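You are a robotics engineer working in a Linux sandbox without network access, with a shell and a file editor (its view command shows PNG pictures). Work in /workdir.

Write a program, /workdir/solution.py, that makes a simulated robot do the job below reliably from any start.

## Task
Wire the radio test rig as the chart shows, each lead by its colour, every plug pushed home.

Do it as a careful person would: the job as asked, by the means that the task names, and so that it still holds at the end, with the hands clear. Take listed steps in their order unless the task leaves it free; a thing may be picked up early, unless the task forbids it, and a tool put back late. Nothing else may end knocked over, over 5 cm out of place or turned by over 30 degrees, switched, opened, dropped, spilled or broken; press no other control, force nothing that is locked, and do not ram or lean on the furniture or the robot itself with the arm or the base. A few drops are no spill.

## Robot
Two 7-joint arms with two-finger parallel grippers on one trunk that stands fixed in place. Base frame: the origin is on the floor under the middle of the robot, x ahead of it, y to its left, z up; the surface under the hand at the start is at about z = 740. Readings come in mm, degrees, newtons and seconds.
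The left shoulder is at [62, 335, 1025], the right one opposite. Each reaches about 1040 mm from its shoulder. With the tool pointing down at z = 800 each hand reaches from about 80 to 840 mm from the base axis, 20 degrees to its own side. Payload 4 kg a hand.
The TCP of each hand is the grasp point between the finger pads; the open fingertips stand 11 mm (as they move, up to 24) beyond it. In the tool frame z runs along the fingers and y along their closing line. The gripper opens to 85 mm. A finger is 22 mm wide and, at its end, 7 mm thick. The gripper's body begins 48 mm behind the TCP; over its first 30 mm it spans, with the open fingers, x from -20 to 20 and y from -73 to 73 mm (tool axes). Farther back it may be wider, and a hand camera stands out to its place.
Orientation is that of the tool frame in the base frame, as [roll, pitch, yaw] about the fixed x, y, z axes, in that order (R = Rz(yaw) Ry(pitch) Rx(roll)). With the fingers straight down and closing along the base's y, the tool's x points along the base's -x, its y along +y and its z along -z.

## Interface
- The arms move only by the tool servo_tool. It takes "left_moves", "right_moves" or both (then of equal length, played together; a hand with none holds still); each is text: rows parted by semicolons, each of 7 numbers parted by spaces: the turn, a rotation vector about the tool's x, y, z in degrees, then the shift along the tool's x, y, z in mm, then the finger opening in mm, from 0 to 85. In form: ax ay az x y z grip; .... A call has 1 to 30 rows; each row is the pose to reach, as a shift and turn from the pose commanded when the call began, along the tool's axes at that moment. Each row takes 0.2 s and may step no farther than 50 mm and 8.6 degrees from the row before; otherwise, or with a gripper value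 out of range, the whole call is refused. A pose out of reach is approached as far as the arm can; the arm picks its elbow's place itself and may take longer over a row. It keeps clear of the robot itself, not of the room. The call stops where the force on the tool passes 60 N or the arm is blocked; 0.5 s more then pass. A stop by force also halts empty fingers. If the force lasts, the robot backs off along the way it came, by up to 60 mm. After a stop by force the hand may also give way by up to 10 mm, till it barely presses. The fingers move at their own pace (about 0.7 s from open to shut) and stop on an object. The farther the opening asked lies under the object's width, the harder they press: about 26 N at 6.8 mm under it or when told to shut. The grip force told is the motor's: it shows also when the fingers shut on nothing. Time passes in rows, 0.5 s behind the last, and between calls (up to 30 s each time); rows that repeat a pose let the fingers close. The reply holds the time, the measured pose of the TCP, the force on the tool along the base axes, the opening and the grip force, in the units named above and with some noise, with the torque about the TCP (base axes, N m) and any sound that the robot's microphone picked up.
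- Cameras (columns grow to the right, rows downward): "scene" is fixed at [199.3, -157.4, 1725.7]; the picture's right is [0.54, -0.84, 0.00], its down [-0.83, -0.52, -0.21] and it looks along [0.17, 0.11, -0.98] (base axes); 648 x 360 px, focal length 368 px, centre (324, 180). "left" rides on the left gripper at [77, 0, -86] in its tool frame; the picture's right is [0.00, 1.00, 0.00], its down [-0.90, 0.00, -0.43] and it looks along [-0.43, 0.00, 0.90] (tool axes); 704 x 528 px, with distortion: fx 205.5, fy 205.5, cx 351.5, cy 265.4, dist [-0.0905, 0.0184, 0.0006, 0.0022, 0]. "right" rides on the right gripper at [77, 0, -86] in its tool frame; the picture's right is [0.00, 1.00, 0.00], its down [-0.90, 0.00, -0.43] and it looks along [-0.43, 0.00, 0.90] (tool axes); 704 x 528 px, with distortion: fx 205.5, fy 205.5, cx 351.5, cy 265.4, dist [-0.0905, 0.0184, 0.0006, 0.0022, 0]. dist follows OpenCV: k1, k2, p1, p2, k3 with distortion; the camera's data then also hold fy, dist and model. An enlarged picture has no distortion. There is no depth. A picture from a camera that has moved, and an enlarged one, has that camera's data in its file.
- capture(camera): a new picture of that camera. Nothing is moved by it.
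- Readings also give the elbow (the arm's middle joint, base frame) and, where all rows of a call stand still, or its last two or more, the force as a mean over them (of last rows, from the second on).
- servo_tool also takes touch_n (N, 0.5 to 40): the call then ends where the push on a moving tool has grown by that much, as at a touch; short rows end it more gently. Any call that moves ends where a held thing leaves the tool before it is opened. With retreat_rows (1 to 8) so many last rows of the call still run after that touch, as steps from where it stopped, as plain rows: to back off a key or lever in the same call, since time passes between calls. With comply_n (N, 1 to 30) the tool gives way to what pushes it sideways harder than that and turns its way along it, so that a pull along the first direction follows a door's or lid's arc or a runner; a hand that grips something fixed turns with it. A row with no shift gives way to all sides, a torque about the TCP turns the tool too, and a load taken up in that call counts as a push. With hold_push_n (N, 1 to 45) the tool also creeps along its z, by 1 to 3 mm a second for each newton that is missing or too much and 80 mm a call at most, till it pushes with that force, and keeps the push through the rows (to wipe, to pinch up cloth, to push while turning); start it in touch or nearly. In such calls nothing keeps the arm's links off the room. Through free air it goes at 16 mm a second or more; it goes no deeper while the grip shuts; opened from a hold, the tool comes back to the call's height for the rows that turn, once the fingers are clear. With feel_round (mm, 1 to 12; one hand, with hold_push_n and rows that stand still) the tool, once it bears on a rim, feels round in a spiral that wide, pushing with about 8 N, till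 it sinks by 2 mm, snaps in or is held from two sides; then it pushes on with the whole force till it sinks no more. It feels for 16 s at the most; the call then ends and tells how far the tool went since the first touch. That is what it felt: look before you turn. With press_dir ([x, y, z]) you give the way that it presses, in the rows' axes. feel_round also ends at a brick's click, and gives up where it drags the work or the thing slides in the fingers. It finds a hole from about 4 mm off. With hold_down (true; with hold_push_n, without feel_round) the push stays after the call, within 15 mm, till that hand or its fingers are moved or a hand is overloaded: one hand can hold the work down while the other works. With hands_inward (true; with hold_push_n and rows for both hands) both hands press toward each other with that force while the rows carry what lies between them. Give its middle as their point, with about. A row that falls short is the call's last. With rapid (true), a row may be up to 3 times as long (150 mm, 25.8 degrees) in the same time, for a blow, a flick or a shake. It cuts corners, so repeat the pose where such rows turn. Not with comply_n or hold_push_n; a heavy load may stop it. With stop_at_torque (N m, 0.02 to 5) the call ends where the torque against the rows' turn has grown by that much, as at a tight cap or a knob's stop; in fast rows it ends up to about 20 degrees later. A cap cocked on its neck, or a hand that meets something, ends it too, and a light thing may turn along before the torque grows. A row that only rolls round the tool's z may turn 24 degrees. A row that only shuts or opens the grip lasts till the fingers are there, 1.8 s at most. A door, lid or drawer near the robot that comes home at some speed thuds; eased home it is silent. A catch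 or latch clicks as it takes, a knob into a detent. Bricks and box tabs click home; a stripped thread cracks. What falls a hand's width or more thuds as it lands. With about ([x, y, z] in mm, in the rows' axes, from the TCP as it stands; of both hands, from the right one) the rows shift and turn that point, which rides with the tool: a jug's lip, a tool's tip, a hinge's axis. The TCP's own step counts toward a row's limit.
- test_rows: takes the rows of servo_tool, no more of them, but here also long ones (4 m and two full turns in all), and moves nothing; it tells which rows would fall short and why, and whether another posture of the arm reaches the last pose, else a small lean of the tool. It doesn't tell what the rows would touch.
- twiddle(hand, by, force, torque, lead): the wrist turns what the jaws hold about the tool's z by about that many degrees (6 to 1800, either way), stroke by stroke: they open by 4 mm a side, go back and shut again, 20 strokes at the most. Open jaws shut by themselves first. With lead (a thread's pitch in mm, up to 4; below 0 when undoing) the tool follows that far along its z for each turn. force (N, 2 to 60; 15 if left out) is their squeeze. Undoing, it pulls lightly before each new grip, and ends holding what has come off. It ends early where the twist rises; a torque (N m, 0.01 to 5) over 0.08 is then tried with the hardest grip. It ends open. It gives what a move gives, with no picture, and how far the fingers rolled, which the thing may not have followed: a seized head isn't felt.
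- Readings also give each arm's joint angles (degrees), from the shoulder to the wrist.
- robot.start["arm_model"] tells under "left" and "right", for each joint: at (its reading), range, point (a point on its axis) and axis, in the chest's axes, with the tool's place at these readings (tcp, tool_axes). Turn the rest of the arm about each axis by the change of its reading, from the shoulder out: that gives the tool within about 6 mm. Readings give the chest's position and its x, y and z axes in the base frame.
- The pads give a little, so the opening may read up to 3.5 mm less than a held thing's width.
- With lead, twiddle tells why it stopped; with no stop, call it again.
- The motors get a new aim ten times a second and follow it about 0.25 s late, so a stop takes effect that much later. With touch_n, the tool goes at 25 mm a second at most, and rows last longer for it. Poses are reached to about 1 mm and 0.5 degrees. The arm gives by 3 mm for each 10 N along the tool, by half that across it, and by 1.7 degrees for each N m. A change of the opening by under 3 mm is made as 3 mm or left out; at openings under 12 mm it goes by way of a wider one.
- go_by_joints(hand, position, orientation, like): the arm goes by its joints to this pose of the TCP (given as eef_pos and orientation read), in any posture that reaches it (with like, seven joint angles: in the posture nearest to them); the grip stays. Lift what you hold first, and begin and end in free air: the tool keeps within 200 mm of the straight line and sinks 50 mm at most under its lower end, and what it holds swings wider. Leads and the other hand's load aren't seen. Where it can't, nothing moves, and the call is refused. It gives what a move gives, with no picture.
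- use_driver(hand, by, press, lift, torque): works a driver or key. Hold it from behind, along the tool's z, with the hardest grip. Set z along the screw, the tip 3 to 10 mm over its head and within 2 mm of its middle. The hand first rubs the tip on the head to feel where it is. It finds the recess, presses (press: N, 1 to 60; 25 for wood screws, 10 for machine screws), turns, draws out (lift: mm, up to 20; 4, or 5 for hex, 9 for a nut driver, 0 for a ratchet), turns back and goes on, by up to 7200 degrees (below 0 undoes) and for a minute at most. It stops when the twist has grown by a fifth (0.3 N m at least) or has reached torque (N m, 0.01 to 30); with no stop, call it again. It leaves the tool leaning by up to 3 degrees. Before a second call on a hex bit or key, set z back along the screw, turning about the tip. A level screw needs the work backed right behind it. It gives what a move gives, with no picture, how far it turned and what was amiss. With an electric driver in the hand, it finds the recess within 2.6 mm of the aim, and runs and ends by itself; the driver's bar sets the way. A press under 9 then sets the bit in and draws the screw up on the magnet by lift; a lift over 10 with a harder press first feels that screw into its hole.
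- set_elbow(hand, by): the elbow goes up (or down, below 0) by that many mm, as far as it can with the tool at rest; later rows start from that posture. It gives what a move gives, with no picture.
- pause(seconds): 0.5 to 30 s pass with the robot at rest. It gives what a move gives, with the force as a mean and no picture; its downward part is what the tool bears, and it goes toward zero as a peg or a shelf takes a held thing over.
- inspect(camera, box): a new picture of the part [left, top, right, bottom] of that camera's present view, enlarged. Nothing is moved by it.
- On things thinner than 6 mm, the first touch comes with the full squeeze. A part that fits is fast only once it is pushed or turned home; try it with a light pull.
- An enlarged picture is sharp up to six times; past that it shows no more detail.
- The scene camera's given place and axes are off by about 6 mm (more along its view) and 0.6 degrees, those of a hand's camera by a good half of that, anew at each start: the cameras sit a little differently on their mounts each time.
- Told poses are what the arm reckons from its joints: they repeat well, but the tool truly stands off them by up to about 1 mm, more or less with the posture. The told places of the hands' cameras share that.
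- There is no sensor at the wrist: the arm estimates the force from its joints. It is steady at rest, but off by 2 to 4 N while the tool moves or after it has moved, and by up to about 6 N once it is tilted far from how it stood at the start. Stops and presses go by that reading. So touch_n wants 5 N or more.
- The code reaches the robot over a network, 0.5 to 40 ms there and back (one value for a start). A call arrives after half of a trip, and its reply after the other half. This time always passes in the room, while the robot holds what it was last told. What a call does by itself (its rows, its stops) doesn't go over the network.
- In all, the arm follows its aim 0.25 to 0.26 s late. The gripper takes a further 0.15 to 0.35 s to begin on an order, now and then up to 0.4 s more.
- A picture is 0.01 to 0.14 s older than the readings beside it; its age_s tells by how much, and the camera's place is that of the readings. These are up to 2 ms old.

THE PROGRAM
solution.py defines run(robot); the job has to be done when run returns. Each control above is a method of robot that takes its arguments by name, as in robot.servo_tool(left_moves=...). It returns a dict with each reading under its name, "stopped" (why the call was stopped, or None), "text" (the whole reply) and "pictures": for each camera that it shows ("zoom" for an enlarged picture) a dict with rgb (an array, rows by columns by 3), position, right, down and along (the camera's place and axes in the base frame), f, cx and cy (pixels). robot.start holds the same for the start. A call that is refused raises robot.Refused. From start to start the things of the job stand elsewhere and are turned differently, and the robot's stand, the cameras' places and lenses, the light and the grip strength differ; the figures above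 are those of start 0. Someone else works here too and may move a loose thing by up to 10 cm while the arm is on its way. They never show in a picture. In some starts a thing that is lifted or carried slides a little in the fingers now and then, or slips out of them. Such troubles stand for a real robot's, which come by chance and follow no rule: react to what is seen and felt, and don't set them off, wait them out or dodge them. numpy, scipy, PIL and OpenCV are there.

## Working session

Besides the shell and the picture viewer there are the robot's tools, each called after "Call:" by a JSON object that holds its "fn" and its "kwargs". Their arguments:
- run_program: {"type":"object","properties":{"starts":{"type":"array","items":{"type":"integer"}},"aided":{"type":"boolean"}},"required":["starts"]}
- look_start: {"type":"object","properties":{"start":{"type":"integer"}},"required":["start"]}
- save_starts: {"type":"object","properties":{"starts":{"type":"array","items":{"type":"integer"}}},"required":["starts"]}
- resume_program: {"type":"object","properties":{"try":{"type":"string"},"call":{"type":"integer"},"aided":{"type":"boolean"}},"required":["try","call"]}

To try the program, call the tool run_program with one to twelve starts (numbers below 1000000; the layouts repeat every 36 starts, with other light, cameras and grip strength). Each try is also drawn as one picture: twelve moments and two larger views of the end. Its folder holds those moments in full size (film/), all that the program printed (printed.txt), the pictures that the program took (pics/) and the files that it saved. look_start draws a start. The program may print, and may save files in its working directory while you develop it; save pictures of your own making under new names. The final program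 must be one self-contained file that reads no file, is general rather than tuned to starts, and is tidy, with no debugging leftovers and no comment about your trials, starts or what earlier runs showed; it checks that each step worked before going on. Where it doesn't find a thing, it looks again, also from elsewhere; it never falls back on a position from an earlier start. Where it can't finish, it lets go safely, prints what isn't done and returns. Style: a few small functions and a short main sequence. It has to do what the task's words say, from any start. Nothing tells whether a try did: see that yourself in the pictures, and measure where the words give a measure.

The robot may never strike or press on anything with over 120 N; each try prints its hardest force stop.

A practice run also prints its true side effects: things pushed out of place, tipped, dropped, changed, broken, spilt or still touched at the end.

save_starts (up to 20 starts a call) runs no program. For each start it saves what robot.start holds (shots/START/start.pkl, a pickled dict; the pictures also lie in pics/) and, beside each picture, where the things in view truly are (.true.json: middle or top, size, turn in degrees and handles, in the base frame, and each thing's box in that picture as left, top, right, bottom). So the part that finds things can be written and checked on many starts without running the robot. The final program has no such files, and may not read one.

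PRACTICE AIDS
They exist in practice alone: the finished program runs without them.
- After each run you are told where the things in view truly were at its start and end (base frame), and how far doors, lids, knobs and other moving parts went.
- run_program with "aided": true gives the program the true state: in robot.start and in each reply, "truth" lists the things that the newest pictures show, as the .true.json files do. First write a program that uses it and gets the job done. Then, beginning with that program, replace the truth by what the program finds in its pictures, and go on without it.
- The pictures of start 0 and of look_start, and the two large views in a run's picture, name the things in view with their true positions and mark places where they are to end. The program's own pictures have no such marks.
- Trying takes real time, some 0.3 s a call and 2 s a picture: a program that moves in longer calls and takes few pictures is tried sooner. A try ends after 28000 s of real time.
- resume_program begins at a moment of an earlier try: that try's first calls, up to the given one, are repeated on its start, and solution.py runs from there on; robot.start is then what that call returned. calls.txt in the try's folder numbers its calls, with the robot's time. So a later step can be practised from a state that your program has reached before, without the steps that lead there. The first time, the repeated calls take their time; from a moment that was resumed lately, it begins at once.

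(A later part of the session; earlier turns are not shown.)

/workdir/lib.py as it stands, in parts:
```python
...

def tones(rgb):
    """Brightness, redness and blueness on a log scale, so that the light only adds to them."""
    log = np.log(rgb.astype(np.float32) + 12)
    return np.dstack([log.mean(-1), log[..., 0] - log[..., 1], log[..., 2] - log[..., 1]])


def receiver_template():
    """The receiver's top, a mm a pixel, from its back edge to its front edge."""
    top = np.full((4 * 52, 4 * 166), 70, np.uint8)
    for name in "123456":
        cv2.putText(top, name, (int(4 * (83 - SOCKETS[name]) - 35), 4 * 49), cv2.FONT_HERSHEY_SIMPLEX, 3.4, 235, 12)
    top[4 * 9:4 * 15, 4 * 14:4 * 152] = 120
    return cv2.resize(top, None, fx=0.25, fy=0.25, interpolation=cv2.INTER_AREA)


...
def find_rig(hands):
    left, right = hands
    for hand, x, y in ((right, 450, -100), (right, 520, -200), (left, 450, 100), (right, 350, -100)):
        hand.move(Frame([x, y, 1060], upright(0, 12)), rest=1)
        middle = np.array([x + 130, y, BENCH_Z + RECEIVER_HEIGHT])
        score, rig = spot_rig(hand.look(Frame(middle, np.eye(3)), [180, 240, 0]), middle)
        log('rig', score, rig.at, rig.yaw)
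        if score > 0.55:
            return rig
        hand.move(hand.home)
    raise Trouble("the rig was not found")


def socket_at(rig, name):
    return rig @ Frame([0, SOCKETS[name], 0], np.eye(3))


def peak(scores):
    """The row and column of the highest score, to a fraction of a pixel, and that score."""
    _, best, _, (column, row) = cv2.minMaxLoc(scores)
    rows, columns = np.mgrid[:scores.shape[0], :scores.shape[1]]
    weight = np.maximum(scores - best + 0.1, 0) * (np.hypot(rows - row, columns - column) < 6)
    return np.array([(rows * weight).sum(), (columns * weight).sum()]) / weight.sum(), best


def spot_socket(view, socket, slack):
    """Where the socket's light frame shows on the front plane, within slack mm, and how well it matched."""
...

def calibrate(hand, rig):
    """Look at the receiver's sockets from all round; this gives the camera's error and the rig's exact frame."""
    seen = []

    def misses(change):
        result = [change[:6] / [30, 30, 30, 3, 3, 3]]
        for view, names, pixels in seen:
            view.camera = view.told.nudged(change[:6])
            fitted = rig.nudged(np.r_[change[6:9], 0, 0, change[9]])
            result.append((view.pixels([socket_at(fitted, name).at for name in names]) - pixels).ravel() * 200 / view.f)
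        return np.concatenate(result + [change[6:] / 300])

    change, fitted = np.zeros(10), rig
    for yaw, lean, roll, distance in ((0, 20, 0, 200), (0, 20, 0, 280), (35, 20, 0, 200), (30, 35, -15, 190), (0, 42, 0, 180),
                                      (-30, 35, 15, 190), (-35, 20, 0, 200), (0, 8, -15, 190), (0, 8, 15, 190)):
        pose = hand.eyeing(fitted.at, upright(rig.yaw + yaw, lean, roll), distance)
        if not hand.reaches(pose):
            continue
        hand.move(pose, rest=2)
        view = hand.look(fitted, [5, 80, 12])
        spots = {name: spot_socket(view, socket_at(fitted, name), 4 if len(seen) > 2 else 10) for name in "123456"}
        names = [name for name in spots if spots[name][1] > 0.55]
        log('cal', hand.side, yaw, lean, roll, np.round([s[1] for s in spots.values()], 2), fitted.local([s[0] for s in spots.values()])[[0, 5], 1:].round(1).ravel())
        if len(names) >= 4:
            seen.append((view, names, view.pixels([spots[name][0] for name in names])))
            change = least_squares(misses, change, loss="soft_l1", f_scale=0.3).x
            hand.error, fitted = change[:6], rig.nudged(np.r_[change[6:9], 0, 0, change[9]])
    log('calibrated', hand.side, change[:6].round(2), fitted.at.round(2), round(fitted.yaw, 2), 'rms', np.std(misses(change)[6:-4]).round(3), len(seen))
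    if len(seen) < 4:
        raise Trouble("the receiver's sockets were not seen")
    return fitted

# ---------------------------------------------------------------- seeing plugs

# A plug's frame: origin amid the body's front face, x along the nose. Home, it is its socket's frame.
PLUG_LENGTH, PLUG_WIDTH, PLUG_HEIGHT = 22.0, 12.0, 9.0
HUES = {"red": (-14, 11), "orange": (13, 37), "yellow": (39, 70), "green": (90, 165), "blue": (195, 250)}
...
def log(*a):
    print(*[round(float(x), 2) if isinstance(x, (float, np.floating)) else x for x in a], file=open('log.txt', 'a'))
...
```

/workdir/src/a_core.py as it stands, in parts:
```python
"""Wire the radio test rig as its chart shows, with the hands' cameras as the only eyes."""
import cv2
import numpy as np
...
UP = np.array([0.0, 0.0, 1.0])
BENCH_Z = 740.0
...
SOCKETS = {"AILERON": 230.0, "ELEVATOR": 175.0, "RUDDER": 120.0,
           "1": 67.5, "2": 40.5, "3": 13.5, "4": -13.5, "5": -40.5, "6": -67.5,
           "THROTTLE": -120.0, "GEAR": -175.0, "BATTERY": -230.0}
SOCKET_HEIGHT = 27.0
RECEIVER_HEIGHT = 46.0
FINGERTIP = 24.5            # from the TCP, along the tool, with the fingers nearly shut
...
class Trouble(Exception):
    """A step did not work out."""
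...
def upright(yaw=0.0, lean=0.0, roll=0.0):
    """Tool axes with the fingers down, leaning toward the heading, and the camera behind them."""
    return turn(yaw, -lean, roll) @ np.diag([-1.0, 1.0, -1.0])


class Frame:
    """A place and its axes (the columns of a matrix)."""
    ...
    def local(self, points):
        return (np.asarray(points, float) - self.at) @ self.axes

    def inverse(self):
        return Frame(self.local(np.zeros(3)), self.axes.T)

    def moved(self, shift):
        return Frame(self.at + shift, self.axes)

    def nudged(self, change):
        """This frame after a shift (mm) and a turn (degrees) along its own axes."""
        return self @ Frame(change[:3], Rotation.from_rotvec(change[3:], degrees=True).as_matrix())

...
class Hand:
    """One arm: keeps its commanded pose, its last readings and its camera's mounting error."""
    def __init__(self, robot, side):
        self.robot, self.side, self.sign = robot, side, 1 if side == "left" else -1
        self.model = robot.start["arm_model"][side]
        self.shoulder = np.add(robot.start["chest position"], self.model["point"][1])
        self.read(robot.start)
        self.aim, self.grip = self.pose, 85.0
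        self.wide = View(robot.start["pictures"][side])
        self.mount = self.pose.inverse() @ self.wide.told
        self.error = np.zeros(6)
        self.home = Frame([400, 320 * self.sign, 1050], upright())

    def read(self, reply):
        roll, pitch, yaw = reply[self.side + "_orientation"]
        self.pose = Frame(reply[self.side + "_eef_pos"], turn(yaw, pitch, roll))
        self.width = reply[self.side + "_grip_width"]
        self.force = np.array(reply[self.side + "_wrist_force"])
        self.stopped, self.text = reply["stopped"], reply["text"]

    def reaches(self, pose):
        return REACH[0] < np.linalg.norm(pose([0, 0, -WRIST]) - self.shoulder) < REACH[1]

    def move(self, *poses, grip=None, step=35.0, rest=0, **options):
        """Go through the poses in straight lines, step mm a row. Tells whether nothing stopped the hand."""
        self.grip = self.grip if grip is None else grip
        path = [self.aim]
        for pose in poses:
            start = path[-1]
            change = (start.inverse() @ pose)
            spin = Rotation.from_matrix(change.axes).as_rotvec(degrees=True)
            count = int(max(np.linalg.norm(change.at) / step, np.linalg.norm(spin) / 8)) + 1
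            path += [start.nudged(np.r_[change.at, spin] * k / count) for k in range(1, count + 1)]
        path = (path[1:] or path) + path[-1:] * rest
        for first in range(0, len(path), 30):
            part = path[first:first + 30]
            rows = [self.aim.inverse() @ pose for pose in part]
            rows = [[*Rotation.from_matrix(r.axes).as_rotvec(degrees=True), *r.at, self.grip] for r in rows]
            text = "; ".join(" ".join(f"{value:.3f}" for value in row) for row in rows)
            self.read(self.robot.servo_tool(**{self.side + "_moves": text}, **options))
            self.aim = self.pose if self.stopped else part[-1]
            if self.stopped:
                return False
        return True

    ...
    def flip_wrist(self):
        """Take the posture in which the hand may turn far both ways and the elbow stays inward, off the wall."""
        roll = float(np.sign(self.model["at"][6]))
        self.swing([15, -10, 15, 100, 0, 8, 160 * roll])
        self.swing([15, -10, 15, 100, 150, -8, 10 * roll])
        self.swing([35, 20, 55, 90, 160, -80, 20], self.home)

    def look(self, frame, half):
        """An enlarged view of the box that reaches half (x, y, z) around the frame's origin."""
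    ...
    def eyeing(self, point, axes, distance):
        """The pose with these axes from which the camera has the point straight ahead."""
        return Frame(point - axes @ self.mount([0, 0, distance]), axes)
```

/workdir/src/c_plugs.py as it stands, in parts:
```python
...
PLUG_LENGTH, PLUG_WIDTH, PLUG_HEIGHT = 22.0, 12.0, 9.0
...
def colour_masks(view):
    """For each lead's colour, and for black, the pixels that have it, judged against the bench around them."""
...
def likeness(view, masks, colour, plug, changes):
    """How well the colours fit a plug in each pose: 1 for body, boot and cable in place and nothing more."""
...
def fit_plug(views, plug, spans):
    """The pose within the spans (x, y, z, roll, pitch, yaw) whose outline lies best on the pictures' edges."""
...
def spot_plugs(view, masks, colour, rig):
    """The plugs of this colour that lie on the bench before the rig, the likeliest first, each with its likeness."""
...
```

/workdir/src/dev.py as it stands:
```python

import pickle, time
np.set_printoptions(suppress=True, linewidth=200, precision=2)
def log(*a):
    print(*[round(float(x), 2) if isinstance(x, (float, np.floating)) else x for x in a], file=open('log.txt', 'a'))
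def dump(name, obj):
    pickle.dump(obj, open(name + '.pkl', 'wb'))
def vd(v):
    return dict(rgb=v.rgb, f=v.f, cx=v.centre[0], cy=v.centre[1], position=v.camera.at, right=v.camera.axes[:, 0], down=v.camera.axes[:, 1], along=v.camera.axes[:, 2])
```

```bash
cd /workdir && python3 - <<'EOF'
s=open('/workdir/src/b_rig.py').read()
i=s.index('def tones'); j=s.index('def receiver_template')
s=s[:i]+s[j:]
s=s.replace("if score > 0.55:\n            return rig","if score > 0.5:\n            return rig")
i=s.index('def calibrate')
s=s[:i]+'''def calibrate(hand, rig):
    """Look at the sockets from all round; this gives the camera's error and the rig's exact frame."""
    seen = []

    def misses(change):
        result = [change[:6] / [30, 30, 30, 3, 3, 3]]
        for view, names, pixels in seen:
            view.camera = view.told.nudged(change[:6])
            fitted = rig.nudged(np.r_[change[6:9], 0, 0, change[9]])
            result.append((view.pixels([socket_at(fitted, name).at for name in names]) - pixels).ravel() * 200 / view.f)
        return np.concatenate(result + [change[6:] / 300])

    change, fitted = np.zeros(10), rig
    near, far = GROUPS[1 - hand.sign], GROUPS[1 + hand.sign]
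    for group, yaw, lean, roll, distance in (
            (RECEIVER, 0, 20, 0, 200), (RECEIVER, 0, 20, 0, 280), (RECEIVER, 35, 25, -10, 190), (RECEIVER, 0, 42, 0, 180),
            (RECEIVER, -35, 25, 10, 190), (RECEIVER, 0, 10, -15, 190), (RECEIVER, 0, 10, 15, 190),
            (far, -20 * hand.sign, 25, 0, 210), (near, 0, 15, 0, 190)):
        middle = group_at(fitted, group)
        pose = hand.eyeing(middle.at, upright(rig.yaw + yaw, lean, roll), distance)
        if not hand.reaches(pose):
            continue
        hand.move(pose, rest=2)
        view = hand.look(middle, [5, 80, 12])
        spots = {name: spot_socket(view, socket_at(fitted, name), 6 if len(seen) > 2 else 10) for name in group}
        names = [name for name in spots if spots[name][1] > 0.55]
        log('cal', hand.side, yaw, lean, roll, np.round([s[1] for s in spots.values()], 2), fitted.local([s[0] for s in spots.values()])[[0, -1], 1:].round(1).ravel(), 'short', np.linalg.norm(hand.pose.at - pose.at))
        if len(names) > len(group) / 2:
            seen.append((view, names, view.pixels([spots[name][0] for name in names])))
            change = least_squares(misses, change, loss="soft_l1", f_scale=0.3).x
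            hand.error, fitted = change[:6], rig.nudged(np.r_[change[6:9], 0, 0, change[9]])
    log('calibrated', hand.side, change[:6].round(2), fitted.at.round(2), round(fitted.yaw, 2), 'rms', np.std(misses(change)[6:-4]).round(3), len(seen))
    if len(seen) < 4:
        raise Trouble("the rig's sockets were not seen")
    return fitted
'''
s=s.replace('''def peak(''','''def group_at(rig, group):
    return rig @ Frame([0, np.mean([SOCKETS[name] for name in group]), 0], np.eye(3))


def peak(''')
open('/workdir/src/b_rig.py','w').write(s)
s=open('/workdir/src/a_core.py').read()
s=s.replace('SOCKET_HEIGHT = 27.0','RECEIVER = tuple("123456")\nGROUPS = (("AILERON", "ELEVATOR", "RUDDER"), RECEIVER, ("THROTTLE", "GEAR", "BATTERY"))\nSOCKET_HEIGHT = 27.0')
s=s.replace('''    def move(self, *poses''','''    def rows(self, poses):
        steps = [self.aim.inverse() @ pose for pose in poses]
        rows = [[*Rotation.from_matrix(step.axes).as_rotvec(degrees=True), *step.at, self.grip] for step in steps]
        return {self.side + "_moves": "; ".join(" ".join(f"{value:.3f}" for value in row) for row in rows)}

    def can_do(self, *poses):
        return all(map(self.reaches, poses)) and "every row is in reach" in self.robot.test_rows(**self.rows(poses))["text"]

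    def move(self, *poses''')
s=s.replace('''            rows = [self.aim.inverse() @ pose for pose in part]
            rows = [[*Rotation.from_matrix(r.axes).as_rotvec(degrees=True), *r.at, self.grip] for r in rows]
            text = "; ".join(" ".join(f"{value:.3f}" for value in row) for row in rows)
            self.read(self.robot.servo_tool(**{self.side + "_moves": text}, **options))
''','''            self.read(self.robot.servo_tool(**self.rows(part), **options))
            logmove(self, part[-1])
''')
s=s.replace('''        self.error = np.zeros(6)
''','''        self.error, self.rig = np.zeros(6), None
''')
open('/workdir/src/a_core.py','w').write(s)
EOF
cat >> src/dev.py <<'EOF'
def logmove(hand, aim):
    extra = [l for l in hand.text.split('\n') if not l.startswith(('left', 'right', 'chest', 'time'))]
    short = np.linalg.norm(hand.pose.at - aim.at)
    if extra or hand.stopped or short > 3:
        log('   mv', hand.side, hand.text.split('\n')[0], aim.at.round(1), 'short', short, 'F', hand.force, 'w', hand.width, hand.stopped, extra)
def fr(f):
    return f'{f.at.round(1)} {Rotation.from_matrix(f.axes).as_euler("xyz", degrees=True).round(1)}'
EOF
cat > src/d_work.py <<'EOF'
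# ---------------------------------------------------------------- handling plugs

CHART = {"1": "yellow", "2": "blue", "3": "white", "4": "green", "5": "red", "6": "orange",
         "ELEVATOR": "yellow", "AILERON": "blue", "THROTTLE": "white", "RUDDER": "green", "BATTERY": "red", "GEAR": "orange"}
HOVER = 50.0                # how far above the bench a plug is carried
STANDOFF = 20.0             # how far before its socket a plug is lined up
Plug = namedtuple("Plug", "colour frame")


def offset(x=0.0, y=0.0, z=0.0):
    return Frame([x, y, z], np.eye(3))


def grasp(lean, back=14.0, clearance=3.5):
    """The tool's pose in the frame of a lying plug: the fingertips so far back and so high above the bench."""
    axes = upright(0, lean)
    height = max(clearance, 1.5 + 11 * np.sin(np.radians(abs(lean))))
    return Frame([-back, 0, height - PLUG_HEIGHT / 2] - FINGERTIP * axes[:, 2], axes)


def survey(hand):
    """The loose plugs on the bench."""
    rig = hand.rig
    hand.move(rig @ Frame([-165, 40 * hand.sign, 270], upright()), grip=85, rest=2)
    view = hand.look(rig @ offset(-130, 0, -SOCKET_HEIGHT), [130, 290, 0])
    masks, plugs = colour_masks(view), []
    for colour in set(CHART.values()):
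        for score, frame in spot_plugs(view, masks, colour, rig):
            if score > 0.75 and all(np.linalg.norm(middle_of(frame) - middle_of(other.frame)) > 9 for other in plugs):
                frame, fit = fit_plug([view], frame, [4, 4, 0, 0, 0, 12])
                if fit > 0.42:
                    plugs.append(Plug(colour, frame))
                log('  seen', colour, score, fit, rig.local(frame.at)[:2].round(0), round(frame.yaw))
    return plugs


def middle_of(frame):
    return frame([-PLUG_LENGTH / 2, 0, 0])


def choose(plugs, todo, rig):
    """The plugs with their sockets, the most urgent first: begun leads, then those whose loop will bury least."""
    def cost(plug, name):
        span = [SOCKETS[other] for other in CHART if CHART[other] == plug.colour]
        begun = sum(CHART[other] == plug.colour for other in todo) == 1
        others = [rig.local(middle_of(other.frame)) for other in plugs if other.colour != plug.colour]
        buried = sum(min(span) - 20 < y < max(span) + 20 and x > -170 for x, y, _ in others)
        roofed = sum(min(abs(y - end) for end in span) < 30 and x > -75 for x, y, _ in others)
        return -1000 * begun + 100 * buried + 200 * roofed + 0.3 * np.linalg.norm(plug.frame.at - socket_at(rig, name).at)
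    pairs = [(plug, name) for plug in plugs for name in todo if CHART[name] == plug.colour]
    return sorted(pairs, key=lambda pair: cost(*pair))


def find_way(hands, plug, name):
    """A hand and a lean with which both the plug and its socket are in reach."""
    for lean in (8, 14, 2, 20, 26):
        for hand in hands:
            take, put = plug.frame @ grasp(lean), socket_at(hand.rig, name) @ offset(15) @ grasp(lean)
            if hand.can_do(take.moved(HOVER * UP), take, take.moved(HOVER * UP), put.moved(30 * UP), put):
                return hand, lean
    raise Trouble(f"no hand reaches from the {plug.colour} plug to {name}")


def look_closely(hand, plug, lean):
    hand.move((plug.frame @ grasp(lean)).moved(HOVER * UP), grip=20, rest=2)
    view = hand.look(plug.frame @ offset(-11), [35, 35, 5])
    frame, fit = fit_plug([view], plug.frame, [6, 6, 0, 0, 0, 12])
    like = likeness(view, colour_masks(view), plug.colour, frame, np.zeros((1, 6)))[0]
    log('  close', fit, like, fr(plug.frame.inverse() @ frame))
    if fit < 0.42 or like < 0.45:
        raise Trouble(f"the {plug.colour} plug is no longer where it lay")
    return frame


def pick(hand, frame, lean):
    """Take the plug and lift it. Gives its pose in the tool's frame."""
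    pose = frame @ grasp(lean)
    hand.move(pose.moved(16 * UP))
    if not hand.move(pose, step=5, touch_n=8):
        raise Trouble("the fingers met something beside the plug")
    hand.move(grip=0, rest=1)
    log('  grip', hand.width, hand.force, hand.text.split('gripper_force:')[1 + (hand.side == 'right')].split()[0], hand.pose.at - pose.at)
    if abs(hand.width - PLUG_WIDTH) > 1.5:
        raise Trouble("the fingers did not close on the plug alone")
    held = see_held(hand, grasp(lean).inverse())[0]
    hand.move(pose.moved(HOVER * UP), step=15)
    return held


def see_held(hand, held):
    """Where the plug now sits in the fingers, and the view that showed it."""
    view = hand.look(hand.pose @ held, [25, 25, 5])
    tool = view.told @ hand.mount.inverse()
    frame, fit = fit_plug([view], tool @ held, [6, 2, 0, 0, 15, 0])
    free, fit2 = fit_plug([view], frame, [4, 0.5, 4, 0, 5, 0])
    log('  held', fit, fr((tool @ held).inverse() @ frame), 'free', fit2, fr(frame.inverse() @ free), 'w', hand.width)
    if fit < 0.35:
        raise Trouble("the plug has slipped")
    return tool.inverse() @ frame, view


def insert(hand, held, name):
    socket = socket_at(hand.rig, name)
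    ready = socket @ offset(-STANDOFF) @ held.inverse()
    hand.move(ready.moved(25 * UP), step=25)
    hand.move(ready, step=10, rest=2)
    if hand.width < PLUG_WIDTH - 2:
        raise Trouble("the plug has slipped out")
    held, view = see_held(hand, held)
    spot, score = spot_socket(view, socket, 3)
    log('  socket', score, socket.local(spot), 'short', socket.local(hand.pose.at) - socket.local(ready.at))
    if score > 0.6:
        socket = socket @ offset(y=socket.local(spot)[1])
    hand.move(socket @ offset(-12) @ held.inverse(), step=5)
    hand.move(socket @ offset(12) @ held.inverse(), step=2.5, touch_n=22)
    snapped = "snap" in hand.text
    log('  push', snapped, socket.local((hand.pose @ held).at), hand.force)
    hand.move(hand.pose)
    if not snapped:
        see_held(hand, held)
        hand.move(socket @ offset(-40) @ held.inverse(), step=5)
        hand.move(hand.aim.moved([0, 0, -20]), step=5)
        raise Trouble("the plug did not go home")
    hand.move(grip=17)
    hand.move(hand.aim.moved(HOVER * UP), step=15, rest=2)
    view = hand.look(socket, [30, 30, 5])
    frame, fit = fit_plug([view], socket, [6, 2, 0, 0, 0, 0])
    log('  seated', fit, socket.local(frame.at))


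def let_go(hand):
    hand.move(grip=20)
    hand.move(hand.aim.moved(max(0, BENCH_Z + 100 - hand.aim.at[2]) * UP), step=15)


def wire_up(hands):
    todo, hand = set(CHART), hands[1]
    for _ in range(20):
        if not todo:
            break
        try:
            pairs = choose(survey(hand), todo, hand.rig)
            if not pairs:
                log('no pairs')
                break
            plug, name = pairs[0]
            worker, lean = find_way(sorted(hands, key=lambda other: other is not hand), plug, name)
            log('PLAN', plug.colour, name, worker.side, lean, hand.text.split('\n')[0])
            if worker is not hand:
                hand.move(hand.home)
                hand = worker
            insert(hand, pick(hand, look_closely(hand, plug, lean), lean), name)
            todo.remove(name)
        except Trouble as trouble:
            log('TROUBLE', trouble)
            let_go(hand)
    return todo


def run(robot):
    hands = [Hand(robot, "left"), Hand(robot, "right")]
    for hand in hands:
        hand.flip_wrist()
    rig = find_rig(hands)
    for hand in hands[::-1]:
        hand.rig = rig = calibrate(hand, rig)
        hand.move(hand.home)
    print("not done:", wire_up(hands))
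    for hand in hands:
        hand.move(hand.home)
EOF
sed -i 's/^import cv2$/from collections import namedtuple\n\nimport cv2/' src/a_core.py
cat > build.sh <<'EOF'
cd /workdir; python3 - <<'PY'
parts=[open('src/'+n).read().rstrip()+'\n\n\n' for n in ('a_core.py','b_rig.py','c_plugs.py','d_work.py','dev.py')]
open('solution.py','w').write(''.join(parts)); open('lib.py','w').write(''.join(parts))
PY
python3 -c "import solution"
EOF
sh build.sh
```

```text
(no output)
```

Call:
{"fn": "run_program", "kwargs": {"starts": [0,10,64,5]}}

```text
start 0: the program ran to its end; ended at 448 s after 259 calls; force stops 0; side effects: none; picture: runs/012_start0/film.png
truly, at the start (base frame, mm): yellow lead middle [389.0, -154.0, 742.0]; yellow plug middle [479.0, -112.0, 744.0], turned -77.0 degrees; yellow plug middle [489.0, -153.0, 744.0], turned -77.0 degrees; blue lead middle [341.0, 141.0, 742.0]; blue plug middle [440.0, 156.0, 744.0], turned -94.0 degrees; blue plug middle [438.0, 114.0, 744.0], turned -94.0 degrees; white lead middle [328.0, -333.0, 742.0]; white plug middle [424.0, -304.0, 744.0], turned -85.0 degrees; white plug middle [428.0, -346.0, 744.0], turned -85.0 degrees; green lead middle [331.0, -77.0, 742.0]; green plug middle [425.0, -51.0, 744.0], turned -80.0 degrees; green plug middle [432.0, -93.0, 744.0], turned -80.0 degrees; red lead middle [261.0, -80.0, 742.0]; red plug middle [360.0, -64.0, 744.0], turned -93.0 degrees; red plug middle [358.0, -106.0, 744.0], turned -93.0 degrees; orange lead middle [319.0, -182.0, 743.0]
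truly, at the end (base frame, mm): yellow lead middle [424.0, 20.0, 753.0]; yellow plug middle [508.0, -32.0, 767.0], turned -90.0 degrees; yellow plug middle [508.0, 75.0, 767.0], turned -90.0 degrees; blue lead middle [423.0, 36.0, 755.0]; blue plug middle [508.0, 130.0, 767.0], turned -90.0 degrees; blue plug middle [508.0, -59.0, 767.0], turned -90.0 degrees; white lead middle [430.0, -156.0, 751.0]; white plug middle [508.0, -220.0, 767.0], turned -90.0 degrees; white plug middle [508.0, -86.0, 766.0], turned -90.0 degrees; green lead middle [411.0, -163.0, 752.0]; green plug middle [412.0, -70.0, 744.0], turned -15.0 degrees; green plug middle [508.0, -114.0, 767.0], turned -90.0 degrees; red lead middle [440.0, -233.0, 758.0]; red plug middle [508.0, -330.0, 767.0], turned -90.0 degrees; red plug middle [508.0, -140.0, 767.0], turned -90.0 degrees; orange lead middle [415.0, -218.0, 751.0]
not done: {'RUDDER'}

start 10: the program ran to its end; ended at 607 s after 369 calls; force stops 0; side effects: none; picture: runs/012_start10/film.png
truly, at the start (base frame, mm): yellow lead middle [518.0, -75.0, 742.0]; yellow plug middle [618.0, -80.0, 744.0], turned -105.0 degrees; yellow plug middle [607.0, -121.0, 744.0], turned -105.0 degrees; blue lead middle [536.0, 182.0, 742.0]; blue plug middle [635.0, 193.0, 744.0], turned -96.0 degrees; blue plug middle [631.0, 152.0, 744.0], turned -96.0 degrees; white lead middle [512.0, -339.0, 742.0]; white plug middle [577.0, -263.0, 744.0], turned -53.0 degrees; white plug middle [603.0, -297.0, 744.0], turned -53.0 degrees; green lead middle [590.0, -35.0, 742.0]; green plug middle [680.0, -5.0, 744.0], turned -71.0 degrees; green plug middle [693.0, -44.0, 744.0], turned -71.0 degrees; red lead middle [585.0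, 157.0, 742.0]; red plug middle [686.0, 160.0, 744.0], turned -102.0 degrees; red plug middle [677.0, 119.0, 744.0], turned -102.0 degrees; orange lead middle [555.0, -149.0, 742.0]
truly, at the end (base frame, mm): yellow lead middle [624.0, 71.0, 755.0]; yellow plug middle [708.0, 18.0, 767.0], turned -90.0 degrees; yellow plug middle [708.0, 125.0, 767.0], turned -90.0 degrees; blue lead middle [625.0, 85.0, 752.0]; blue plug middle [708.0, 180.0, 767.0], turned -90.0 degrees; blue plug middle [708.0, -10.0, 767.0], turned -87.0 degrees; white lead middle [666.0, -55.0, 763.0]; white plug middle [708.0, -170.0, 767.0], turned -90.0 degrees; white plug middle [707.0, -36.0, 767.0], turned -92.0 degrees; green lead middle [617.0, 12.0, 751.0]; green plug middle [708.0, 71.0, 767.0], turned -90.0 degrees; green plug middle [708.0, -63.0, 767.0], turned -89.0 degrees; red lead middle [639.0, -185.0, 758.0]; red plug middle [708.0, -280.0, 767.0], turned -90.0 degrees; red plug middle [708.0, -90.0, 767.0], turned -90.0 degrees; orange lead middle [614.0, -170.0, 753.0]
not done: set()

start 64: the program ran to its end; ended at 488 s after 306 calls; force stops 0; side effects: none; picture: runs/012_start64/film.png
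truly, at the start (base frame, mm): yellow lead middle [301.0, -171.0, 742.0]; yellow plug middle [400.0, -158.0, 744.0], turned -94.0 degrees; yellow plug middle [396.0, -199.0, 744.0], turned -94.0 degrees; blue lead middle [309.0, 99.0, 742.0]; blue plug middle [408.0, 112.0, 744.0], turned -95.0 degrees; blue plug middle [405.0, 70.0, 744.0], turned -95.0 degrees; white lead middle [337.0, -410.0, 742.0]; white plug middle [433.0, -384.0, 744.0], turned -87.0 degrees; white plug middle [436.0, -426.0, 744.0], turned -87.0 degrees; green lead middle [275.0, -111.0, 743.0]; green plug middle [371.0, -81.0, 744.0], turned -85.0 degrees; green plug middle [374.0, -123.0, 744.0], turned -84.0 degrees; red lead middle [331.0, -86.0, 742.0]; red plug middle [426.0, -54.0, 744.0], turned -83.0 degrees; red plug middle [431.0, -95.0, 744.0], turned -83.0 degrees; orange lead middle [321.0, -284.0, 742.0]
truly, at the end (base frame, mm): yellow lead middle [319.0, -240.0, 742.0]; yellow plug middle [404.0, -188.0, 744.0], turned -57.0 degrees; yellow plug middle [408.0, -202.0, 744.0], turned -65.0 degrees; blue lead middle [389.0, -14.0, 755.0]; blue plug middle [458.0, -109.0, 767.0], turned -90.0 degrees; blue plug middle [458.0, 80.0, 767.0], turned -90.0 degrees; white lead middle [378.0, -206.0, 753.0]; white plug middle [458.0, -270.0, 767.0], turned -90.0 degrees; white plug middle [458.0, -136.0, 767.0], turned -90.0 degrees; green lead middle [321.0, -242.0, 747.0]; green plug middle [359.0, -183.0, 746.0], turned 0.0 degrees; green plug middle [394.0, -176.0, 745.0], turned -57.0 degrees; red lead middle [387.0, -279.0, 758.0]; red plug middle [458.0, -380.0, 767.0], turned -90.0 degrees; red plug middle [458.0, -190.0, 766.0], turned -89.0 degrees; orange lead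 middle [365.0, -277.0, 751.0]
not done: {'ELEVATOR', '1', 'RUDDER', '4'}

start 5: the program ran to its end; ended at 582 s after 347 calls; force stops 2, the hardest at 86 N; side effects: none; picture: runs/012_start5/film.png
truly, at the start (base frame, mm): yellow lead middle [364.0, -83.0, 742.0]; yellow plug middle [465.0, -80.0, 744.0], turned -100.0 degrees; yellow plug middle [456.0, -121.0, 744.0], turned -100.0 degrees; blue lead middle [298.0, 149.0, 742.0]; blue plug middle [384.0, 201.0, 744.0], turned -71.0 degrees; blue plug middle [397.0, 161.0, 744.0], turned -71.0 degrees; white lead middle [314.0, -273.0, 742.0]; white plug middle [413.0, -256.0, 744.0], turned -92.0 degrees; white plug middle [411.0, -298.0, 744.0], turned -92.0 degrees; green lead middle [349.0, -38.0, 743.0]; green plug middle [432.0, 19.0, 744.0], turned -67.0 degrees; green plug middle [446.0, -20.0, 744.0], turned -68.0 degrees; red lead middle [343.0, 60.0, 742.0]; red plug middle [430.0, 110.0, 744.0], turned -72.0 degrees; red plug middle [443.0, 70.0, 744.0], turned -72.0 degrees; orange lead middle [395.0, -186.0, 742.0]
truly, at the end (base frame, mm): yellow lead middle [500.0, 6.0, 781.0]; yellow plug middle [499.0, -1.0, 747.0], turned -23.0 degrees; yellow plug middle [508.0, 125.0, 767.0], turned -87.0 degrees; blue lead middle [443.0, 84.0, 759.0]; blue plug middle [508.0, -9.0, 767.0], turned -90.0 degrees; blue plug middle [508.0, 180.0, 767.0], turned -90.0 degrees; white lead middle [428.0, -102.0, 754.0]; white plug middle [508.0, -170.0, 767.0], turned -90.0 degrees; white plug middle [508.0, -36.0, 767.0], turned -90.0 degrees; green lead middle [414.0, 7.0, 754.0]; green plug middle [508.0, 70.0, 767.0], turned -90.0 degrees; green plug middle [506.0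, -62.0, 767.0], turned -95.0 degrees; red lead middle [490.0, -149.0, 770.0]; red plug middle [508.0, -280.0, 767.0], turned -90.0 degrees; red plug middle [508.0, -90.0, 767.0], turned -90.0 degrees; orange lead middle [414.0, -172.0, 752.0]
not done: set()
```

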